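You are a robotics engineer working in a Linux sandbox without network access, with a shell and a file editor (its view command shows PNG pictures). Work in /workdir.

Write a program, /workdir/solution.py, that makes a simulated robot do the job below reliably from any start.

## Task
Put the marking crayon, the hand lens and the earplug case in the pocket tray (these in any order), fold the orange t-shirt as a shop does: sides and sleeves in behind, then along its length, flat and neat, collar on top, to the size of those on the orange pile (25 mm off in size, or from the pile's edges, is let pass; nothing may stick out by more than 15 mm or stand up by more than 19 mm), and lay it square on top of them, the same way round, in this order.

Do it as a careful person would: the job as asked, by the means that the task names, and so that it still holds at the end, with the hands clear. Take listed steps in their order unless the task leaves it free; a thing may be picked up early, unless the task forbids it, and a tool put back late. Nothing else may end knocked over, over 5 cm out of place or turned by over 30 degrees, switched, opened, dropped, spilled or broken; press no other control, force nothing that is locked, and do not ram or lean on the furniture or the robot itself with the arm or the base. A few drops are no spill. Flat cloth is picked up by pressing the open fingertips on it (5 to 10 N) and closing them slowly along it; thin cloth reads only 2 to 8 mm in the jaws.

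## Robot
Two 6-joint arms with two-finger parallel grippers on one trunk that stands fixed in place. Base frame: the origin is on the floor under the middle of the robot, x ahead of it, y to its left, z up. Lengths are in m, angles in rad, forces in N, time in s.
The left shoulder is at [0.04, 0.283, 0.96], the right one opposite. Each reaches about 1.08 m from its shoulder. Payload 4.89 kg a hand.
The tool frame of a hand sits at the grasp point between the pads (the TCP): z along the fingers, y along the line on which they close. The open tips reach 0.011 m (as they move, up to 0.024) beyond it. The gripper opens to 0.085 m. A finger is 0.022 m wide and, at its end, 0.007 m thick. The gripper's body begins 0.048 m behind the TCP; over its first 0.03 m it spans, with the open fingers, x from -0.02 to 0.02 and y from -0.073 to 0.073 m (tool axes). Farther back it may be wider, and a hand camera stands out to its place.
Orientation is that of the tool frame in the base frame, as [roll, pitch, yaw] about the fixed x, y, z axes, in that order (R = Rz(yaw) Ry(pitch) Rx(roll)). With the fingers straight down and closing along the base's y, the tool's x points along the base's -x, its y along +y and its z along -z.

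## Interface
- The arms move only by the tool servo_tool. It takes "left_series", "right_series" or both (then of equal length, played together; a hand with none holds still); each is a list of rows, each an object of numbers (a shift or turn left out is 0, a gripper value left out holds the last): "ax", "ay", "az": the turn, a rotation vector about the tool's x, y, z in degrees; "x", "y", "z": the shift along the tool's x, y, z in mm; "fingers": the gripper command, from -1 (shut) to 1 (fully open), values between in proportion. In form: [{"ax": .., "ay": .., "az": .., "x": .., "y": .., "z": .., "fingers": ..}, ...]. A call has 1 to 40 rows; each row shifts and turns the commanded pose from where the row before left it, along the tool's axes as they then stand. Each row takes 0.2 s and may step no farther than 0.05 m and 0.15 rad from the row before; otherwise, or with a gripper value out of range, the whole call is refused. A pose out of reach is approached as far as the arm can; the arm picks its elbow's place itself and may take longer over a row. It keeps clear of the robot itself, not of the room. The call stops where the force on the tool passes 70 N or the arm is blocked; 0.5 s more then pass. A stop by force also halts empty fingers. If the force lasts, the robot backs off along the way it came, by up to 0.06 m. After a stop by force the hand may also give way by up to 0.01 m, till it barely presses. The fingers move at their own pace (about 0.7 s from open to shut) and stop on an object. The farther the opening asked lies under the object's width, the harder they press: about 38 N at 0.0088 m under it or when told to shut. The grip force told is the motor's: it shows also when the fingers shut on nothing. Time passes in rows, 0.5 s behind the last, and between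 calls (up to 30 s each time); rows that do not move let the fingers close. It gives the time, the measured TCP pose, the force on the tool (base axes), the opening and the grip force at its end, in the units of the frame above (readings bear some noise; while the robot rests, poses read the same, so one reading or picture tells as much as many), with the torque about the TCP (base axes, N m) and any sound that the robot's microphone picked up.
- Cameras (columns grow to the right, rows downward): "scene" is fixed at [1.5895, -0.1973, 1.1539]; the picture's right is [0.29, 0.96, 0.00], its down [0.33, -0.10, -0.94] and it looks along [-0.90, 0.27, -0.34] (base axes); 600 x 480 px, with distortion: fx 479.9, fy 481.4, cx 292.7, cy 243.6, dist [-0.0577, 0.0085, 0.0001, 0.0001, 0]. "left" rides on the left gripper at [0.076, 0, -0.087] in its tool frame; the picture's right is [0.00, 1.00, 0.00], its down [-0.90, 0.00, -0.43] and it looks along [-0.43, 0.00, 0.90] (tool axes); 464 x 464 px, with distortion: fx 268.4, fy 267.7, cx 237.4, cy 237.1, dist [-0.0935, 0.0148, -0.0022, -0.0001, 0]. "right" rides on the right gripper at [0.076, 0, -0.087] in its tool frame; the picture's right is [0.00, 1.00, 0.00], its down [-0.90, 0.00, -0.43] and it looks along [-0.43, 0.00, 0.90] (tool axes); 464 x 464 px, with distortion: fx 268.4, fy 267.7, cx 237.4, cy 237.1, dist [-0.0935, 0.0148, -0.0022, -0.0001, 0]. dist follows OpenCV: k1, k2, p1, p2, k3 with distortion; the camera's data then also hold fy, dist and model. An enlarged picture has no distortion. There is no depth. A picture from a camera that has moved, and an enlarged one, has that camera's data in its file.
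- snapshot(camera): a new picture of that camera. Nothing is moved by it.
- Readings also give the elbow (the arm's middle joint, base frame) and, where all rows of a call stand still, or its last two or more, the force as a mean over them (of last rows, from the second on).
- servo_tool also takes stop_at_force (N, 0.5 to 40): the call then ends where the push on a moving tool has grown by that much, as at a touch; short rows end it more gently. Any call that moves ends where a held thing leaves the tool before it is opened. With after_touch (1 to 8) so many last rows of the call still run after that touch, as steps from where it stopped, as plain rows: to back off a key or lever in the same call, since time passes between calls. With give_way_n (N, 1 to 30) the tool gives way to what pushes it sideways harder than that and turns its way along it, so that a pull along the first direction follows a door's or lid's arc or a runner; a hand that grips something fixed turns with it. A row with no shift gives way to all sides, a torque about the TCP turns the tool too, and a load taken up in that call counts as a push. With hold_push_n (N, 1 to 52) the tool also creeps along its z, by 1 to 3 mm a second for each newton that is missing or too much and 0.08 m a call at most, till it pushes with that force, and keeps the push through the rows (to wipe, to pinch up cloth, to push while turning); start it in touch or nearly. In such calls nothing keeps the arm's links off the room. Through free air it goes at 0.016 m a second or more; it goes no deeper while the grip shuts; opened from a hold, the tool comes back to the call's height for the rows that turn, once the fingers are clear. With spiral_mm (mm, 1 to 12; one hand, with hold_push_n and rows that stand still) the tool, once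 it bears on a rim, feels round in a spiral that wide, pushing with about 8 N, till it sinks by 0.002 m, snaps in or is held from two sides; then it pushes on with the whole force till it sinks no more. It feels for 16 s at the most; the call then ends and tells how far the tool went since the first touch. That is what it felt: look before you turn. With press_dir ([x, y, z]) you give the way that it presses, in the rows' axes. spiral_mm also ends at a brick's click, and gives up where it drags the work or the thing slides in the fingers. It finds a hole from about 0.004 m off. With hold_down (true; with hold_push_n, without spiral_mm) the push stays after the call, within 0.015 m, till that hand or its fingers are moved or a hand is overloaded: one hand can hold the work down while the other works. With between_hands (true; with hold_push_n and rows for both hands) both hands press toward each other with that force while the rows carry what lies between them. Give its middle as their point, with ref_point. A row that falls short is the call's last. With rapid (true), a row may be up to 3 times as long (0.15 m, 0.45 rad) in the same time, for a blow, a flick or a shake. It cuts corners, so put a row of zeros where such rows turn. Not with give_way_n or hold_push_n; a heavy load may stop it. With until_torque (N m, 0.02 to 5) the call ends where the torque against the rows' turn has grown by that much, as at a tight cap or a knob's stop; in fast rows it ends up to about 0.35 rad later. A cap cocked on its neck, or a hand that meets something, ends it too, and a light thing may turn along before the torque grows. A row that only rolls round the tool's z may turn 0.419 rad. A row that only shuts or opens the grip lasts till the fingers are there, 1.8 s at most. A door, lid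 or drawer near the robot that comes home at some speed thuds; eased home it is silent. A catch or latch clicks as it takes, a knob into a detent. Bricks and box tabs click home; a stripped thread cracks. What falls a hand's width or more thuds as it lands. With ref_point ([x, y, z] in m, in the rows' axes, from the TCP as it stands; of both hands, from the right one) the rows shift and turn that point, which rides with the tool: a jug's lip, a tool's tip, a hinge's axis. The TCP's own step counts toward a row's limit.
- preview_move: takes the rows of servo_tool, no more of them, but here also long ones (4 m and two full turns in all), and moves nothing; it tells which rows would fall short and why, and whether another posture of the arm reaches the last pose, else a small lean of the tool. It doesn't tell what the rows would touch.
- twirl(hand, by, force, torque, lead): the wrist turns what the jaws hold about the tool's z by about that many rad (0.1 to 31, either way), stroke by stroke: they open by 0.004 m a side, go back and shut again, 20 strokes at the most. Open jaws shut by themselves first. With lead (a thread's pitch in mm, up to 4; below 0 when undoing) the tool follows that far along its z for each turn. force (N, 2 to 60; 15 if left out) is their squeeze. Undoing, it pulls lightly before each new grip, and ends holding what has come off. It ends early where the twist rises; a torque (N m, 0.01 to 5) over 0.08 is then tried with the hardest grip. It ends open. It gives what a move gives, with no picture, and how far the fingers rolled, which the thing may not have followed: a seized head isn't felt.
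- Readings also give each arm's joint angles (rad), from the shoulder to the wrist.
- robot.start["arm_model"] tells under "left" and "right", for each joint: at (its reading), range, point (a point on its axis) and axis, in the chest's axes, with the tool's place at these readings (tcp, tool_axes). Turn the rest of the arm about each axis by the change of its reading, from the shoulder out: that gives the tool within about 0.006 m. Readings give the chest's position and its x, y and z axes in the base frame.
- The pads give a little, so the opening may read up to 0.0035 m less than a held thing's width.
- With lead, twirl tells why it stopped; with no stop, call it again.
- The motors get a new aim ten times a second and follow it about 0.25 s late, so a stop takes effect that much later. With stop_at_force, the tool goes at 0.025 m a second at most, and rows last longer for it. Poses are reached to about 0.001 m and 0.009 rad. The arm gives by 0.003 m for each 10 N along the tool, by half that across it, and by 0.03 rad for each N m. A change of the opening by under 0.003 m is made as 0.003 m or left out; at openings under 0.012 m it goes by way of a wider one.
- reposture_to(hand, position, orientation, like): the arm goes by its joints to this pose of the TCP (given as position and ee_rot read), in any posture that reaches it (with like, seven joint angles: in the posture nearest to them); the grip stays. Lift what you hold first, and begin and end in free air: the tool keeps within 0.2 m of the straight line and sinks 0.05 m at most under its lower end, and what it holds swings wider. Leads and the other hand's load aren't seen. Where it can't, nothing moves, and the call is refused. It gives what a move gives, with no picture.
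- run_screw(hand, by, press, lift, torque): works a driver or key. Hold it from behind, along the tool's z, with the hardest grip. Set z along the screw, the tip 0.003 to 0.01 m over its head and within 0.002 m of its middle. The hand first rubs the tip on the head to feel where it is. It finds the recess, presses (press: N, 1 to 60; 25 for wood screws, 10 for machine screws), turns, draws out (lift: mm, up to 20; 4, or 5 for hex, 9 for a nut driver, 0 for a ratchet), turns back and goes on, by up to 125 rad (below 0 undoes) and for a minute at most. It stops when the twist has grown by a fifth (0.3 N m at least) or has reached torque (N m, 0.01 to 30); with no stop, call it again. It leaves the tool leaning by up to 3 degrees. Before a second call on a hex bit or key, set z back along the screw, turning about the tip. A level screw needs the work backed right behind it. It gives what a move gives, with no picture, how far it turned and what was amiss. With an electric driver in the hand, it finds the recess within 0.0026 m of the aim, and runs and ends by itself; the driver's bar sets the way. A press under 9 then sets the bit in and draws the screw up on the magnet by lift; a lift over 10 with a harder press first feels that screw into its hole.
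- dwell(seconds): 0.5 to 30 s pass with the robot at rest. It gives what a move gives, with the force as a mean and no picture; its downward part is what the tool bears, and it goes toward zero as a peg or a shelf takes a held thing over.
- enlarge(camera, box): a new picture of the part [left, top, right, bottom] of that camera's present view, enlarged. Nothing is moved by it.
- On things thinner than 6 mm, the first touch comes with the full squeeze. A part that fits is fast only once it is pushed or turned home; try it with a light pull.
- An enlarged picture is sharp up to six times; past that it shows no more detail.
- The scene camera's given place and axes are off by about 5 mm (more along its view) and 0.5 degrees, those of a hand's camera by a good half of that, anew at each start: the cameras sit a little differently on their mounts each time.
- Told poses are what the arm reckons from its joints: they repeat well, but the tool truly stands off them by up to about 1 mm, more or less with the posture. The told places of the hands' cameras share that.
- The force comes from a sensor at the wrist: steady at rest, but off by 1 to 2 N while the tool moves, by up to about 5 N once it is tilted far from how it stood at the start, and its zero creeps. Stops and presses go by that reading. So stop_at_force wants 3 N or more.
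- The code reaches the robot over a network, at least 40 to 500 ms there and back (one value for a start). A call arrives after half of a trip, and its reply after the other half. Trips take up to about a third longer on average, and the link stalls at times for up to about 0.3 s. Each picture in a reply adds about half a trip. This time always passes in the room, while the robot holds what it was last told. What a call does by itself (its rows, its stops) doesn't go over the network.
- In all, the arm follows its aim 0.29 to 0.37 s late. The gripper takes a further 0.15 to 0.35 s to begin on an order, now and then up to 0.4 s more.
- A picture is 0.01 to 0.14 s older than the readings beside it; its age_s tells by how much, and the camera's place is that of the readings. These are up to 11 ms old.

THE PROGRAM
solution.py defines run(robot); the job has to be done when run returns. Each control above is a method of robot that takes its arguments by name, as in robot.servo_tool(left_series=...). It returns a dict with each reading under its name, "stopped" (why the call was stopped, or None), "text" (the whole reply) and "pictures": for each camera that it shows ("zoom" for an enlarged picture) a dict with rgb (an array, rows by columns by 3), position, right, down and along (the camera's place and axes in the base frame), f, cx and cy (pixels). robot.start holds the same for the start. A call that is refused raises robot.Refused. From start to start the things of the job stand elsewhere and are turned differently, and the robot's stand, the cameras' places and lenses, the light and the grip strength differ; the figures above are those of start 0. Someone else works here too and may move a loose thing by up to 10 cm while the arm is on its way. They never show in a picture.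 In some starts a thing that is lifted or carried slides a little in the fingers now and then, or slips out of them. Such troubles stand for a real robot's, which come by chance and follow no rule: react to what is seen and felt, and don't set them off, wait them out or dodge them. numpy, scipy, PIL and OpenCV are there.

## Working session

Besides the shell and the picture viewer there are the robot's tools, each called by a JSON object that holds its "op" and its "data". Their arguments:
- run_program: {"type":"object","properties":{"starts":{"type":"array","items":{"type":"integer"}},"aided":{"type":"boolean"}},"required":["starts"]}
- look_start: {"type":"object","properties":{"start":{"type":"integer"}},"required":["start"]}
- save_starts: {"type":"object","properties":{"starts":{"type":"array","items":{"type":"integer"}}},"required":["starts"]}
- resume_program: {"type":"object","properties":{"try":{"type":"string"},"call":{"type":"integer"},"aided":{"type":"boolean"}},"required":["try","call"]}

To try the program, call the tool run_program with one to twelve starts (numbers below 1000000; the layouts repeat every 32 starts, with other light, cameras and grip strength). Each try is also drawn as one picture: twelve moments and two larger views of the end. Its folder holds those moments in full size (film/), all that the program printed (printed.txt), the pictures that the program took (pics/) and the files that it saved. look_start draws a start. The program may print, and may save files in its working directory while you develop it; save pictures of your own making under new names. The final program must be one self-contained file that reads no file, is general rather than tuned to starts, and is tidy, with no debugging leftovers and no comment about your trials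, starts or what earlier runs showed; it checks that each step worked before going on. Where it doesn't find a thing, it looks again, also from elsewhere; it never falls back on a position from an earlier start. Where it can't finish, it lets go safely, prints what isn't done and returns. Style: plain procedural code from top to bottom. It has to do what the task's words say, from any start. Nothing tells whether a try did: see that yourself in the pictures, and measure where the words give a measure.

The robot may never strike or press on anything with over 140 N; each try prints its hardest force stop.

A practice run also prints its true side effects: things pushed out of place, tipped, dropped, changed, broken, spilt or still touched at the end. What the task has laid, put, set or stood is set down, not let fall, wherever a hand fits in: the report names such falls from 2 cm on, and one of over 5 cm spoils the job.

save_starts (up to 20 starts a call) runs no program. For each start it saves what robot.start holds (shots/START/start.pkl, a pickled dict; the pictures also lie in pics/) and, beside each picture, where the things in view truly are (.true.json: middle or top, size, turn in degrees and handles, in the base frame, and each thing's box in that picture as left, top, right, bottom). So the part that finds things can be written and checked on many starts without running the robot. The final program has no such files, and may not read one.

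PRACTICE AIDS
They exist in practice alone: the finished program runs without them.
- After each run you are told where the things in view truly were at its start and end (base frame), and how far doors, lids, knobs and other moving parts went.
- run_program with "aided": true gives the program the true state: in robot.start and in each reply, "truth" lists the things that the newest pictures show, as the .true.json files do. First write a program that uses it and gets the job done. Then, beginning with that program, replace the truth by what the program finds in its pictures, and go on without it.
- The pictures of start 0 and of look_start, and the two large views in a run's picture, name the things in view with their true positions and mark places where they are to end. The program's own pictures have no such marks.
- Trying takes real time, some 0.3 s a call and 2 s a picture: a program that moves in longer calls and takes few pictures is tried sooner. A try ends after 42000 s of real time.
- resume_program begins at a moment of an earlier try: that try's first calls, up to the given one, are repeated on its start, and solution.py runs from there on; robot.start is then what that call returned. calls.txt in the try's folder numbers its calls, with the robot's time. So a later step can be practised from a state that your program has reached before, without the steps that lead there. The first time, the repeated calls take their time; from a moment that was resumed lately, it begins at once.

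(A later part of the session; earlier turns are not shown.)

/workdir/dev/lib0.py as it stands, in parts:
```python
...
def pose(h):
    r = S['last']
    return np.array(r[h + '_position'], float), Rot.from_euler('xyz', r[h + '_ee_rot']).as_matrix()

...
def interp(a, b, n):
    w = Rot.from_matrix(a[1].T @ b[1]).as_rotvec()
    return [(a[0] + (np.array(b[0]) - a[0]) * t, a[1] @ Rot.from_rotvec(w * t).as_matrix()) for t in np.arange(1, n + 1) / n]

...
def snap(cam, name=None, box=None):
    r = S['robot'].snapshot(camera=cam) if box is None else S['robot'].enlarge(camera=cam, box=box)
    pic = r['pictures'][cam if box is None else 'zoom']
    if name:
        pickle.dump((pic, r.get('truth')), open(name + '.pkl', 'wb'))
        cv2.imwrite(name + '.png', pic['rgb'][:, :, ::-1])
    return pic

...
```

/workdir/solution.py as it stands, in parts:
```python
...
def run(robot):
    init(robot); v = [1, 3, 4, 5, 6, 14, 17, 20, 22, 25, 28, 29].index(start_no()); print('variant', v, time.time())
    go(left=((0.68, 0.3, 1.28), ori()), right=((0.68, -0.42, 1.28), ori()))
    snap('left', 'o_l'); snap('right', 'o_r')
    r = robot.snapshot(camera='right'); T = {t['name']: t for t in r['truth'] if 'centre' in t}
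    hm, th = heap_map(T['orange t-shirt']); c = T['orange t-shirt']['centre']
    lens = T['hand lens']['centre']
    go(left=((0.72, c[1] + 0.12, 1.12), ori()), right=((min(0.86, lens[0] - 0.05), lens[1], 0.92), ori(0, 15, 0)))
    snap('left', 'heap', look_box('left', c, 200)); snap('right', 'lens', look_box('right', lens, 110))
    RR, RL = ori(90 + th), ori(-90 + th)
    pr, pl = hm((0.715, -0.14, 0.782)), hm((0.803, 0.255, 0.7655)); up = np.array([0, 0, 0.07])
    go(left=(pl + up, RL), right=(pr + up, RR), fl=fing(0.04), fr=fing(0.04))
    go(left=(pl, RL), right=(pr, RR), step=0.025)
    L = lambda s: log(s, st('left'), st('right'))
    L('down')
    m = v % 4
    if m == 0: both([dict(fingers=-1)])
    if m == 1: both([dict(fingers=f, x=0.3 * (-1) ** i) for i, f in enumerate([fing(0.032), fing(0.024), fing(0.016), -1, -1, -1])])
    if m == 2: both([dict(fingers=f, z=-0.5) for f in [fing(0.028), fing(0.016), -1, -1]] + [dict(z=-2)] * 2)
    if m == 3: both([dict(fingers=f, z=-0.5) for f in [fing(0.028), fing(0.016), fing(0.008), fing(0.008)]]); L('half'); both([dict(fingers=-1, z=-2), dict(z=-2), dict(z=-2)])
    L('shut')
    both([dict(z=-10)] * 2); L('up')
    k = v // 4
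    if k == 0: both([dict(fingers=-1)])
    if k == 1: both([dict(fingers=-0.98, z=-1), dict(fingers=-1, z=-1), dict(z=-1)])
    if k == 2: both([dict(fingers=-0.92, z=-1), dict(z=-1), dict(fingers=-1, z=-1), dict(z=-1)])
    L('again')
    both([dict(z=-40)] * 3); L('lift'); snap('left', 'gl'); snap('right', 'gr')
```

View /workdir/tmp/m.png

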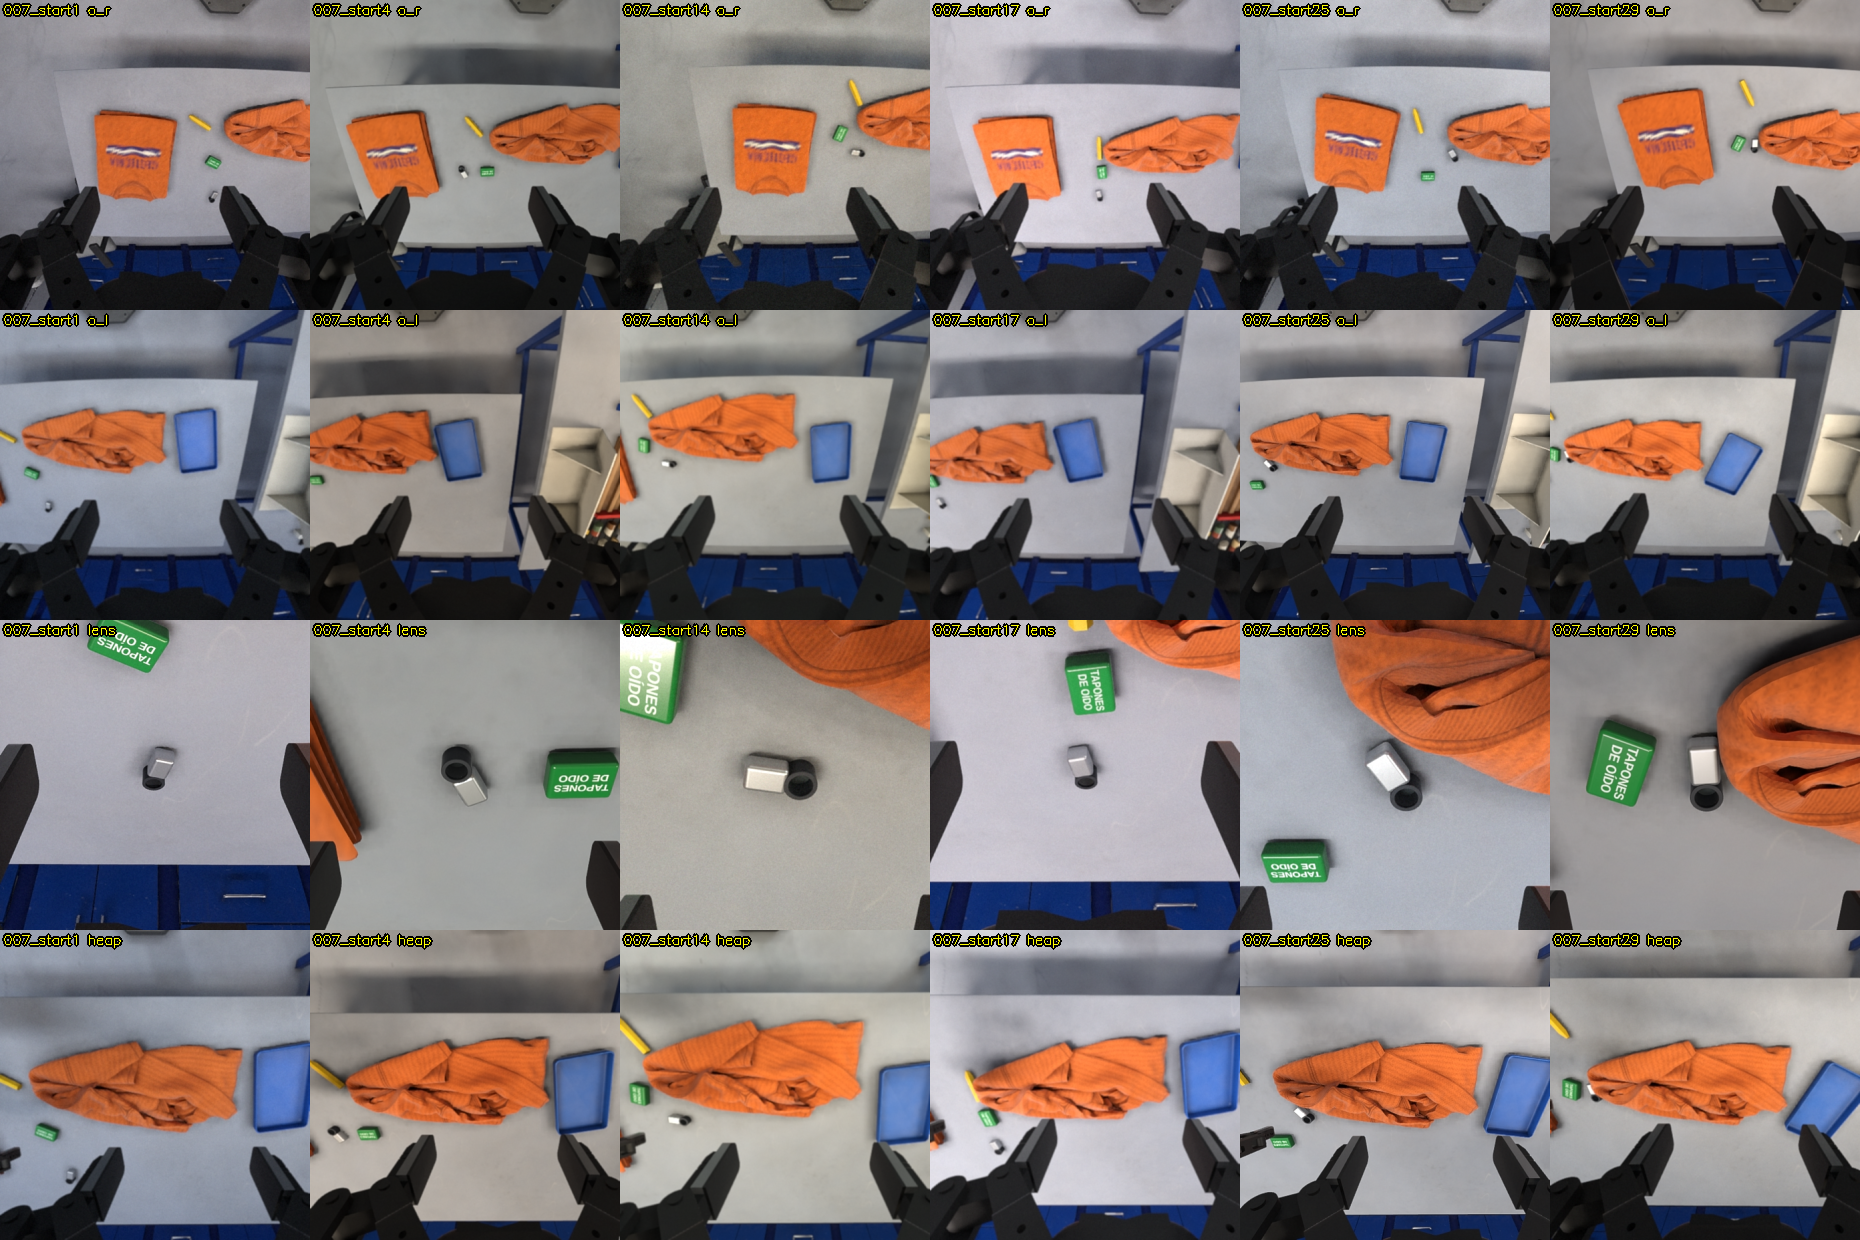

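```bash
cd /workdir; mkdir -p src; cat > src/a_base.py <<'E'
import cv2
import numpy as np
from scipy import ndimage
from scipy.spatial.transform import Rotation
import os, pickle, time  #DBG

# A hand's pose is [x, y, z, yaw, lean_x, lean_y] in m and degrees: the fingers point down, are
# turned by yaw (0: closing along y, camera toward the robot) and then lean toward (lean_x, lean_y).

TABLE = 0.74
HANDS = ("left", "right")
SIDE = {"left": 1, "right": -1}
DOWN = np.diag([-1.0, 1.0, -1.0])
FULL_GAP = 0.085

state = {}


class Trouble(Exception):
    """A step cannot be finished."""

def log(*a):  #DBG
    with open("log.txt", "a") as f:  #DBG
        print("[%.0f|%.1f]" % (time.time() - state["t0"], state["reply"]["time"]), *[np.round(v, 3) if isinstance(v, (np.ndarray, float)) else v for v in a], file=f)  #DBG
def st():  #DBG
    r = state["reply"]  #DBG
    return " | ".join("%s %s F%s g%.1f/%.0f" % (h[0], np.round(r[h + "_position"], 3), r[h + "_wrist_force"], r[h + "_finger_gap"] * 1000, r[h + "_grip_force"]) for h in HANDS)  #DBG
def shirt_truth():  #DBG
    for t in state.get("truth") or []:  #DBG
        if t["name"] == "orange t-shirt":  #DBG
            return t  #DBG
def film(tag):  #DBG
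    state["tag"] = tag; picture("scene"); t = shirt_truth()  #DBG
    log(tag, st(), *([t.get(k) for k in ("own_corners", "neck", "top_z")] if t else []))  #DBG

# ---------------------------------------------------------------- geometry


def unit(degrees):
    return np.array([np.cos(np.radians(degrees)), np.sin(np.radians(degrees))])


def heading(v):
    return float(np.degrees(np.arctan2(v[1], v[0])))


def turned(v, degrees):
    c, s = unit(degrees)
    return np.asarray(v, float) @ np.array([[c, s], [-s, c]])


def wrap(angle, period=360):
    return (angle + period / 2) % period - period / 2


def make_pose(xy, z, yaw=0.0, lean=(0.0, 0.0)):
    return np.array([xy[0], xy[1], z, yaw, lean[0], lean[1]], float)


def at_height(pose, z):
    return np.r_[pose[:2], z, pose[3:]]


def swing(lean):
    return Rotation.from_rotvec([lean[1], -lean[0], 0], degrees=True).as_matrix()


def axes_of(pose):
    return swing(pose[4:]) @ Rotation.from_euler("z", pose[3], degrees=True).as_matrix() @ DOWN


def pose_of(position, axes):
    z = axes[:, 2]
    lean = np.degrees(np.arccos(np.clip(-z[2], -1, 1))) * unit(heading(z))
    return np.r_[position, heading((swing(lean).T @ axes @ DOWN)[:, 0]), lean]


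def tip_length(gap):
    """How far the fingertips stand out beyond the TCP at this opening."""
    return float(np.interp(gap, [0.02, 0.04, 0.06, 0.085], [0.0236, 0.0219, 0.0184, 0.0104]))


def reachable(hand, pose, spare=0.004):
    """Whether the arm reaches the pose, with its wrist and camera clear of the table."""
    axes = axes_of(pose)
    base = np.array([0.06, 0.42 * SIDE[hand], 0.96])
    offset = -0.133 * SIDE[hand]
    wrist = pose[:3] - 0.242 * axes[:, 2] - base
    radius = np.hypot(wrist[0], wrist[1])
    if radius < 0.2:
        return False
    across = np.r_[unit(heading(wrist) - np.degrees(np.arcsin(offset / radius)) + 90), 0]
    outward = np.cross(axes[:, 2], across)
    outward /= np.linalg.norm(outward)
    forearm_end = wrist - offset * across - 0.1 * outward
    camera = pose[:3] + axes @ [0.076, 0, -0.087]
    return bool(np.linalg.norm(forearm_end) < 0.816 - spare
                and outward @ axes[:, 0] < 0.965
                and base[2] + forearm_end[2] > TABLE + 0.115
                and camera[2] > TABLE + 0.055)


def leaned(hand, pose, toward=None, most=45):
    """The pose with the least extra lean that brings it within reach, or None."""
    if toward is None:
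        toward = heading(pose[:2] - [0.06, 0.29 * SIDE[hand]])
    for angle in range(0, most + 1):
        option = np.r_[pose[:4], pose[4:] + angle * unit(toward)]
        if reachable(hand, option):
            return option
    return None


# ---------------------------------------------------------------- motion


def reading(hand, name):
    return np.array(state["reply"][hand + "_" + name], float)


def measured(hand):
    axes = Rotation.from_euler("xyz", reading(hand, "ee_rot")).as_matrix()
    return pose_of(reading(hand, "position"), axes)


def where(hand):
    """The pose that the hand was last sent to."""
    return state["aim"][hand].copy()


def finger_value(gap):
    return float(np.clip(2 * gap / FULL_GAP - 1, -1, 1))


def play(tracks, gaps=None, **options):
    """Runs one pose a row for each hand in tracks; gaps gives the opening of each row or of all."""
    count = len(next(iter(tracks.values())))
    for first in range(0, count, 40):
        series = {}
        for hand, track in tracks.items():
            before, rows = state["aim"][hand], []
            gap = (gaps or {}).get(hand)
            for i, pose in enumerate(track[first:first + 40], first):
                axes = axes_of(before)
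                shift = axes.T @ (pose[:3] - before[:3]) * 1000
                turn = Rotation.from_matrix(axes.T @ axes_of(pose)).as_rotvec(degrees=True)
                row = {k: round(float(v), 4) for k, v in zip(("x", "y", "z", "ax", "ay", "az"), np.r_[shift, turn])}
                if gap is not None:
                    row["fingers"] = finger_value(gap[i] if np.ndim(gap) else gap)
                rows.append(row)
                before = pose
            series[hand + "_series"] = rows
            state["aim"][hand] = np.array(before, float)
        reply = state["reply"] = state["robot"].servo_tool(**series, **options)
        for hand in tracks:
            aim, now = state["aim"][hand], measured(hand)
            loaded = np.linalg.norm(reading(hand, "wrist_force")) > 3
            if reply["stopped"] or not loaded or np.linalg.norm(now[:3] - aim[:3]) > 0.012:
                if not reply["stopped"] and np.linalg.norm(now[:3] - aim[:3]) > 0.006: log("SHORT", hand, aim, now, reply["text"][:150])  #DBG
                now[3] = aim[3] + wrap(now[3] - aim[3])
                state["aim"][hand] = now
        if reply["stopped"]:
            if "as much as was asked" not in reply["stopped"]: log("STOP", reply["stopped"][:120], st())  #DBG
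            return reply["stopped"]
    return None


def move(ways, step=0.048, gaps=None, **options):
    """Moves each hand through its list of poses, the hands together. Returns why it stopped, or None."""
    turn = 20 if options.get("rapid") else 8
    tracks = {hand: [] for hand in ways}
    now = {hand: where(hand) for hand in ways}
    for goals in zip(*ways.values()):
        change = {hand: np.asarray(goal, float) - now[hand] for hand, goal in zip(ways, goals)}
        count = max(max(np.linalg.norm(d[:3]) / step, np.linalg.norm(d[3:]) / turn) for d in change.values())
        count = max(1, int(np.ceil(count)))
        for hand in ways:
            tracks[hand] += [now[hand] + change[hand] * (i + 1) / count for i in range(count)]
            now[hand] = tracks[hand][-1]
    return play(tracks, gaps, **options)


def travel(goals, gaps=None, clear=0.88):
    """Takes empty hands to their goals, rising to a clear height first."""
    ways = {}
    for hand, goal in goals.items():
        now = where(hand)
        ways[hand] = [at_height(now, max(now[2], clear))] * 2 + [at_height(goal, max(goal[2], clear))] * 2 + [goal]
    keep = [i for i, needed in enumerate([any(where(h)[2] < clear - 0.02 for h in goals)] * 2 + [True]
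                                         + [any(g[2] < clear for g in goals.values())] * 2) if needed]
    ways = {hand: [way[i] for i in keep] for hand, way in ways.items()}
    if move(ways, 0.11, gaps, rapid=True):
        move({hand: [at_height(where(hand), max(where(hand)[2], clear)), goal] for hand, goal in goals.items()}, gaps=gaps)
    late = {h: [g] for h, g in goals.items() if np.linalg.norm(where(h)[:3] - g[:3]) > 0.004}
    if late:
        move(late)


def set_gaps(gaps):
    return play({hand: [where(hand)] for hand in gaps}, gaps)


def parking(hand):
    return make_pose((0.5, 0.6 * SIDE[hand]), 1.08)

E
cat > src/b_vision.py <<'E'

# ---------------------------------------------------------------- vision


def picture(camera, box=None):
    robot = state["robot"]
    reply = robot.snapshot(camera=camera) if box is None else robot.enlarge(camera=camera, box=box)
    pic = dict(reply["pictures"][camera if box is None else "zoom"], camera=camera)
    state["truth"] = reply.get("truth"); state["n"] = state.get("n", 0) + 1  #DBG
    pickle.dump((pic, reply.get("truth")), open("p%03d_%s_%s.pkl" % (state["n"], state.get("tag", ""), camera), "wb"))  #DBG
    return pic


def project(pic, points):
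    """Pixels of base-frame points, and their undistorted directions in the picture."""
    d = np.asarray(points, float) - pic["position"]
    depth = np.maximum(d @ pic["along"], 1e-3)
    x, y = d @ pic["right"] / depth, d @ pic["down"] / depth
    u, v = x, y
    if pic.get("dist") is not None:
        k1, k2, p1, p2, k3 = pic["dist"]
        r2 = np.minimum(x * x + y * y, 2.5)
        gain = 1 + r2 * (k1 + r2 * (k2 + r2 * k3))
        u = x * gain + 2 * p1 * x * y + p2 * (r2 + 2 * x * x)
        v = y * gain + p1 * (r2 + 2 * y * y) + 2 * p2 * x * y
    return pic["cx"] + pic["f"] * u, pic["cy"] + pic.get("fy", pic["f"]) * v, x, y


def top_view(pic, z, box=(0.42, 1.26, -1.0, 0.9), res=0.002):
    """A hand's picture laid on the level z (rows along x, columns along y), scaled so that the table is white."""
    x, y = np.meshgrid(np.arange(box[0], box[1], res), np.arange(box[2], box[3], res), indexing="ij")
    u, v, right, down = project(pic, np.stack([x, y, np.full_like(x, z)], -1))
    height, width = pic["rgb"].shape[:2]
    clear_of_fingers = (down < 0.1) | ((np.abs(right) < 0.24) & (down < 0.5))
    seen = (u > 1) & (u < width - 2) & (v > 1) & (v < height - 2) & clear_of_fingers
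    rgb = cv2.remap(pic["rgb"], np.clip(u, -9, 9999).astype(np.float32), np.clip(v, -9, 9999).astype(np.float32),
                    cv2.INTER_LINEAR).astype(np.float32)
    pixels = pic["rgb"][:height * 3 // 5:3, ::3].reshape(-1, 3).astype(np.float32)
    grey = pixels[(np.ptp(pixels, axis=1) < 0.22 * pixels.max(1)) & (pixels.max(1) > 70)]
    white = np.percentile(grey, 65, axis=0) if len(grey) > 100 else np.full(3, 160.0)
    rgb = (rgb / white).astype(np.float32)
    hue, saturation, value = cv2.split(cv2.cvtColor(rgb, cv2.COLOR_RGB2HSV))
    return dict(rgb=rgb, hue=hue, saturation=saturation, value=value, seen=seen, x=x, y=y, res=res)


def disc(view, diameter):
    n = int(diameter / view["res"]) | 1
    return cv2.getStructuringElement(cv2.MORPH_ELLIPSE, (n, n))


def opened(view, mask, diameter):
    return cv2.morphologyEx(mask.astype(np.uint8), cv2.MORPH_OPEN, disc(view, diameter)) > 0


def closed(view, mask, diameter):
    return cv2.morphologyEx(mask.astype(np.uint8), cv2.MORPH_CLOSE, disc(view, diameter)) > 0


def grown(view, mask, margin):
    return cv2.dilate(mask.astype(np.uint8), disc(view, 2 * margin)) > 0


def coloured(view, name):
    low, high, saturation = dict(orange=(3, 33, 0.42), yellow=(37, 64, 0.45), green=(95, 175, 0.3),
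                                 blue=(200, 240, 0.36), purple=(242, 352, 0.2))[name]
    return (view["seen"] & (view["hue"] > low) & (view["hue"] < high)
            & (view["saturation"] > saturation) & (view["value"] > 0.14))


def blobs(view, mask, least_area):
    """The connected parts of a mask with their holes filled, the largest first."""
    labels, count = ndimage.label(mask)
    areas = np.bincount(labels.ravel())[1:] * view["res"] ** 2
    return [ndimage.binary_fill_holes(labels == i + 1) for i in np.argsort(-areas) if areas[i] >= least_area]


def points_of(view, mask):
    return np.stack([view["x"][mask], view["y"][mask]], -1)


def rectangle(points):
    """The least rectangle round the points; its heading is that of the long side."""
    centre, (a, b), angle = cv2.minAreaRect((points * 1000).astype(np.float32))
    if a < b:
        a, b, angle = b, a, angle + 90
    return dict(centre=np.array(centre) / 1000, length=a / 1000, width=b / 1000, heading=wrap(angle, 180))


def inside(rect, points, margin=0.0):
    local = turned(np.asarray(points) - rect["centre"], -rect["heading"])
    return (np.abs(local[..., 0]) < rect["length"] / 2 + margin) & (np.abs(local[..., 1]) < rect["width"] / 2 + margin)


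def covers(view, rect, margin=0.0):
    return inside(rect, np.stack([view["x"], view["y"]], -1), margin)


def corners_of(rect):
    signs = np.array([[-1, -1], [-1, 1], [1, 1], [1, -1]])
    return rect["centre"] + turned(signs * [rect["length"] / 2, rect["width"] / 2], rect["heading"])


def wholly_seen(view, mask):
    return not (grown(view, mask, 0.006) & ~view["seen"]).any()


def find_table_edge(views):
    """The x of the table's near edge: the sharp line along y that all views have at the same place."""
    scores = []
    for view in views:
        grey = cv2.blur(view["rgb"].mean(2), (21, 1))
        step = np.abs(grey[3:] - grey[:-3])
        fair = ndimage.minimum_filter(view["seen"] & (view["saturation"] < 0.2), (9, 21))[2:-1]
        sharp = step - ndimage.median_filter(step, (15, 1))
        scores.append((np.minimum(sharp, 0.03) * fair).sum(1) / np.maximum(fair.sum(1), 150))
    score = np.min([ndimage.maximum_filter1d(s, 7) for s in scores], 0) + 0.2 * np.mean(scores, 0)
    x = views[0]["x"][2:-1, 0]
    return float(x[np.argmax(np.where(x < 0.8, score, -1))])


def find_tray(pic):
    view = top_view(pic, TABLE + 0.024)
    for blob in blobs(view, opened(view, closed(view, coloured(view, "blue"), 0.008), 0.004), 0.012):
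        rect = rectangle(points_of(view, opened(view, blob, 0.02) | (view["x"] < 0)) if opened(view, blob, 0.02).any() else points_of(view, blob))
        if 0.19 < rect["length"] < 0.26 and 0.115 < rect["width"] < 0.18:
            return rect
    return None


def find_pile(pic):
    view = top_view(pic, TABLE + 0.032)
    for blob in blobs(view, opened(view, coloured(view, "orange"), 0.008), 0.06):
        rect = rectangle(points_of(view, blob))
        filled = blob.sum() * view["res"] ** 2 / (rect["length"] * rect["width"])
        if filled > 0.85 and 1.15 < rect["length"] / rect["width"] < 1.45 and wholly_seen(view, blob):
            return rect
    return None


ITEMS = {"earplug case": (0.055, 0.038), "marking crayon": (0.09, 0.018), "hand lens": (0.055, 0.025)}


def lens_ring(view, allowed):
    """The middle of the hand lens's black ring: the darkest round spot without colour."""
    chroma = view["saturation"] * view["value"]
    black = np.clip(0.62 - view["value"], 0, 0.35) * (chroma < 0.13) * view["seen"] * allowed
    spot = cv2.filter2D(black, -1, disc(view, 0.022) / disc(view, 0.022).sum())
    around = cv2.filter2D(black, -1, disc(view, 0.06) / disc(view, 0.06).sum())
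    score = spot - 1.2 * around
    best = np.unravel_index(np.argmax(score), score.shape)
    return np.array([view["x"][best], view["y"][best]]) if score[best] > 0.06 else None


def lens_heading(view, ring):
    """The way from the ring to the steel cover: both of the cover's sides show as edges there."""
    grey = cv2.GaussianBlur(view["rgb"].mean(2), (0, 0), 0.0007 / view["res"])
    plain = ~grown(view, view["saturation"] * view["value"] > 0.25, 0.002)
    gx, gy = [np.where(plain, g, 0) / view["res"] for g in np.gradient(grey)]
    origin = np.array([view["x"][0, 0], view["y"][0, 0]])

    def edge(angle, along, across, normal):
        spots = ring + turned(np.stack(np.broadcast_arrays(along, across), -1), angle)
        index = np.moveaxis((spots - origin) / view["res"], -1, 0)
        n = unit(angle + normal)
        slope = n[0] * ndimage.map_coordinates(gx, index, order=1) + n[1] * ndimage.map_coordinates(gy, index, order=1)
        return np.sqrt(np.abs(slope.mean(1)).max())

    run = np.linspace(0.016, 0.037, 12)[None]
    side = np.linspace(0.006, 0.016, 11)[:, None]
    end = np.linspace(0.036, 0.048, 13)[:, None]
    return max(range(-180, 180, 4), key=lambda a: edge(a, run, side, 90) + edge(a, run, -side, 90)
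               + edge(a, end, np.linspace(-0.007, 0.007, 8)[None], 0))


def find_item(view, name, allowed):
    """Middle and heading of a small item among the allowed pixels of a view, or None."""
    length, width = ITEMS[name]
    if name == "hand lens":
        ring = lens_ring(view, allowed)
        if ring is None:
            return None
        angle = lens_heading(view, ring)
        return dict(centre=ring + 0.014 * unit(angle), heading=wrap(angle, 180), length=length, width=width)
    mask = coloured(view, "green" if name == "earplug case" else "yellow") & allowed
    found = blobs(view, opened(view, closed(view, mask, 0.4 * width), 0.004), 0.25 * length * width)
    if not found:
        return None
    return dict(rectangle(points_of(view, found[0])), length=length, width=width)

E
cat > dev/tv.py <<'E'
import sys,glob,json
exec(open('/workdir/src/a_base.py').read()+open('/workdir/src/b_vision.py').read())
for d in sorted(glob.glob('runs/007_start*')):
    L=lambda n: pickle.load(open(f'{d}/{n}.pkl','rb'))
    (l,tl),(r,tr),(z,tz)=L('o_l'),L('o_r'),L('lens')
    T={t['name']:t for t in tl+tr if 'centre' in t}
    piles=[t for t in tr if t['name'].startswith('folded')]
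    t0=time.time()
    e=find_table_edge([top_view(l,TABLE),top_view(r,TABLE)])
    tray=find_tray(l); pile=find_pile(r)
    out=[d[-7:],'edge %.3f'%e]
    f=lambda a,t,off: 'None' if a is None else '%s %.0f'%(np.round((a['centre']-t['centre'][:2])*1000),wrap(a['heading']-t['yaw']-off,180))
    if 'pocket tray' in T: out+=['tray',f(tray,T['pocket tray'],90)]
    out+=['pile',f(pile,max(piles,key=lambda t:t['centre'][2]),90) if piles else pile is not None]
    v=top_view(r,TABLE+0.009); al=(v['x']>e)&(v['y']>-0.62)&(v['x']<1.2)
    for n,off in (('earplug case',0),('marking crayon',90),('hand lens',90)): out+=[n[:3],f(find_item(v,n,al),T[n],off)]
    c=T['hand lens']['centre']; v=top_view(z,TABLE+0.011,(c[0]-.08,c[0]+.08,c[1]-.08,c[1]+.08),0.0008)
    out+=['close',f(find_item(v,'hand lens',v['seen']),T['hand lens'],90),'%.1fs'%(time.time()-t0)]
    print(*out)
E
python3 dev/tv.py
```

```text
_start1 edge 0.584 pile False ear [-1.  2.] 1 mar [-1.  2.] 1 han [-374.   50.] -38 close [9. 2.] 2 2.0s
start14 edge 0.576 pile False ear [-5.  7.] -0 mar [-5.  7.] 1 han [-4. 13.] 0 close [3. 8.] 0 1.1s
start17 edge 0.634 pile False ear [ 0. -4.] -1 mar [ 1. -4.] -1 han [ 5. -4.] 2 close [ 7. -1.] -2 1.0s
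start20 edge 0.580 pile False ear [3. 1.] 4 mar [2. 0.] -1 han [5. 1.] -2 close [7. 3.] -2 1.0s
start22 edge 0.580 pile False ear [ 3. -3.] 0 mar [ 1. -5.] 0 han [-5. -4.] 20 close [ 8. -0.] 0 0.9s
start25 edge 0.584 pile False ear [-2. -1.] -1 mar [-1. -3.] 1 han [1. 1.] 2 close [6. 1.] -2 1.1s
start28 edge 0.630 pile False ear [-7. 10.] 22 mar [-1.  2.] -0 han [-1.  4.] 2 close [-10.   1.] -10 1.2s
start29 edge 0.580 pile False ear [-2.  1.] -0 mar [-6. -1.] -0 han [0. 4.] -4 close [ 3. -0.] 0 1.3s
_start3 edge 0.584 pile False ear None mar [-1. -4.] -0 han [ 6. -4.] 0 close [10. -3.] 0 1.3s
_start4 edge 0.634 pile False ear [ 1. -3.] -1 mar [ 1. -1.] -0 han [-4. -2.] -2 close [-11.   3.] 18 1.1s
_start5 edge 0.584 pile False ear [6. 3.] -0 mar [ 4. -0.] -0 han [ 243. -555.] -37 close [13.  3.] -1 0.9s
_start6 edge 0.634 pile False ear [3. 3.] -1 mar [2. 4.] -0 han [-1.  1.] -4 close [8. 2.] 0 1.1s
```

```bash
cd /workdir; ls; cat src/a_base.py
```

```text
dev
pics
runs
shots
solution.py
src
start0
tmp
import cv2
import numpy as np
from scipy import ndimage
from scipy.spatial.transform import Rotation
import os, pickle, time  #DBG

# A hand's pose is [x, y, z, yaw, lean_x, lean_y] in m and degrees: the fingers point down, are
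# turned by yaw (0: closing along y, camera toward the robot) and then lean toward (lean_x, lean_y).

TABLE = 0.74
HANDS = ("left", "right")
SIDE = {"left": 1, "right": -1}
DOWN = np.diag([-1.0, 1.0, -1.0])
FULL_GAP = 0.085

state = {}


class Trouble(Exception):
    """A step cannot be finished."""

def log(*a):  #DBG
    with open("log.txt", "a") as f:  #DBG
        print("[%.0f|%.1f]" % (time.time() - state["t0"], state["reply"]["time"]), *[np.round(v, 3) if isinstance(v, (np.ndarray, float)) else v for v in a], file=f)  #DBG
def st():  #DBG
    r = state["reply"]  #DBG
    return " | ".join("%s %s F%s g%.1f/%.0f" % (h[0], np.round(r[h + "_position"], 3), r[h + "_wrist_force"], r[h + "_finger_gap"] * 1000, r[h + "_grip_force"]) for h in HANDS)  #DBG
def shirt_truth():  #DBG
    for t in state.get("truth") or []:  #DBG
        if t["name"] == "orange t-shirt":  #DBG
            return t  #DBG
def film(tag):  #DBG
    state["tag"] = tag; picture("scene"); t = shirt_truth()  #DBG
    log(tag, st(), *([t.get(k) for k in ("own_corners", "neck", "top_z")] if t else []))  #DBG

# ---------------------------------------------------------------- geometry


def unit(degrees):
    return np.array([np.cos(np.radians(degrees)), np.sin(np.radians(degrees))])


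def heading(v):
    return float(np.degrees(np.arctan2(v[1], v[0])))


def turned(v, degrees):
    c, s = unit(degrees)
    return np.asarray(v, float) @ np.array([[c, s], [-s, c]])


def wrap(angle, period=360):
    return (angle + period / 2) % period - period / 2


def make_pose(xy, z, yaw=0.0, lean=(0.0, 0.0)):
    return np.array([xy[0], xy[1], z, yaw, lean[0], lean[1]], float)


def at_height(pose, z):
    return np.r_[pose[:2], z, pose[3:]]


def swing(lean):
    return Rotation.from_rotvec([lean[1], -lean[0], 0], degrees=True).as_matrix()


def axes_of(pose):
    return swing(pose[4:]) @ Rotation.from_euler("z", pose[3], degrees=True).as_matrix() @ DOWN


def pose_of(position, axes):
    z = axes[:, 2]
    lean = np.degrees(np.arccos(np.clip(-z[2], -1, 1))) * unit(heading(z))
    return np.r_[position, heading((swing(lean).T @ axes @ DOWN)[:, 0]), lean]


def tip_length(gap):
    """How far the fingertips stand out beyond the TCP at this opening."""
    return float(np.interp(gap, [0.02, 0.04, 0.06, 0.085], [0.0236, 0.0219, 0.0184, 0.0104]))


def reachable(hand, pose, spare=0.004):
    """Whether the arm reaches the pose, with its wrist and camera clear of the table."""
    axes = axes_of(pose)
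    base = np.array([0.06, 0.42 * SIDE[hand], 0.96])
    offset = -0.133 * SIDE[hand]
    wrist = pose[:3] - 0.242 * axes[:, 2] - base
    radius = np.hypot(wrist[0], wrist[1])
    if radius < 0.2:
        return False
    across = np.r_[unit(heading(wrist) - np.degrees(np.arcsin(offset / radius)) + 90), 0]
    outward = np.cross(axes[:, 2], across)
    outward /= np.linalg.norm(outward)
    forearm_end = wrist - offset * across - 0.1 * outward
    camera = pose[:3] + axes @ [0.076, 0, -0.087]
    return bool(np.linalg.norm(forearm_end) < 0.816 - spare
                and outward @ axes[:, 0] < 0.965
                and base[2] + forearm_end[2] > TABLE + 0.115
                and camera[2] > TABLE + 0.055)


def leaned(hand, pose, toward=None, most=45):
    """The pose with the least extra lean that brings it within reach, or None."""
    if toward is None:
        toward = heading(pose[:2] - [0.06, 0.29 * SIDE[hand]])
    for angle in range(0, most + 1):
        option = np.r_[pose[:4], pose[4:] + angle * unit(toward)]
        if reachable(hand, option):
            return option
    return None


# ---------------------------------------------------------------- motion


def reading(hand, name):
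    return np.array(state["reply"][hand + "_" + name], float)


def measured(hand):
    axes = Rotation.from_euler("xyz", reading(hand, "ee_rot")).as_matrix()
    return pose_of(reading(hand, "position"), axes)


def where(hand):
    """The pose that the hand was last sent to."""
    return state["aim"][hand].copy()


def finger_value(gap):
    return float(np.clip(2 * gap / FULL_GAP - 1, -1, 1))


def play(tracks, gaps=None, **options):
    """Runs one pose a row for each hand in tracks; gaps gives the opening of each row or of all."""
    count = len(next(iter(tracks.values())))
    for first in range(0, count, 40):
        series = {}
        for hand, track in tracks.items():
            before, rows = state["aim"][hand], []
            gap = (gaps or {}).get(hand)
            for i, pose in enumerate(track[first:first + 40], first):
                axes = axes_of(before)
                shift = axes.T @ (pose[:3] - before[:3]) * 1000
                turn = Rotation.from_matrix(axes.T @ axes_of(pose)).as_rotvec(degrees=True)
                row = {k: round(float(v), 4) for k, v in zip(("x", "y", "z", "ax", "ay", "az"), np.r_[shift, turn])}
                if gap is not None:
                    row["fingers"] = finger_value(gap[i] if np.ndim(gap) else gap)
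                rows.append(row)
                before = pose
            series[hand + "_series"] = rows
            state["aim"][hand] = np.array(before, float)
        reply = state["reply"] = state["robot"].servo_tool(**series, **options)
        for hand in tracks:
            aim, now = state["aim"][hand], measured(hand)
            loaded = np.linalg.norm(reading(hand, "wrist_force")) > 3
            if reply["stopped"] or not loaded or np.linalg.norm(now[:3] - aim[:3]) > 0.012:
                if not reply["stopped"] and np.linalg.norm(now[:3] - aim[:3]) > 0.006: log("SHORT", hand, aim, now, reply["text"][:150])  #DBG
                now[3] = aim[3] + wrap(now[3] - aim[3])
                state["aim"][hand] = now
        if reply["stopped"]:
            if "as much as was asked" not in reply["stopped"]: log("STOP", reply["stopped"][:120], st())  #DBG
            return reply["stopped"]
    return None


def move(ways, step=0.048, gaps=None, **options):
    """Moves each hand through its list of poses, the hands together. Returns why it stopped, or None."""
    turn = 20 if options.get("rapid") else 8
    tracks = {hand: [] for hand in ways}
    now = {hand: where(hand) for hand in ways}
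    for goals in zip(*ways.values()):
        change = {hand: np.asarray(goal, float) - now[hand] for hand, goal in zip(ways, goals)}
        count = max(max(np.linalg.norm(d[:3]) / step, np.linalg.norm(d[3:]) / turn) for d in change.values())
        count = max(1, int(np.ceil(count)))
        for hand in ways:
            tracks[hand] += [now[hand] + change[hand] * (i + 1) / count for i in range(count)]
            now[hand] = tracks[hand][-1]
    return play(tracks, gaps, **options)


def travel(goals, gaps=None, clear=0.88):
    """Takes empty hands to their goals, rising to a clear height first."""
    ways = {}
    for hand, goal in goals.items():
        now = where(hand)
        ways[hand] = [at_height(now, max(now[2], clear))] * 2 + [at_height(goal, max(goal[2], clear))] * 2 + [goal]
    keep = [i for i, needed in enumerate([any(where(h)[2] < clear - 0.02 for h in goals)] * 2 + [True]
                                         + [any(g[2] < clear for g in goals.values())] * 2) if needed]
    ways = {hand: [way[i] for i in keep] for hand, way in ways.items()}
    if move(ways, 0.11, gaps, rapid=True):
        move({hand: [at_height(where(hand), max(where(hand)[2], clear)), goal] for hand, goal in goals.items()}, gaps=gaps)
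    late = {h: [g] for h, g in goals.items() if np.linalg.norm(where(h)[:3] - g[:3]) > 0.004}
    if late:
        move(late)


def set_gaps(gaps):
    return play({hand: [where(hand)] for hand in gaps}, gaps)


def parking(hand):
    return make_pose((0.5, 0.6 * SIDE[hand]), 1.08)
```

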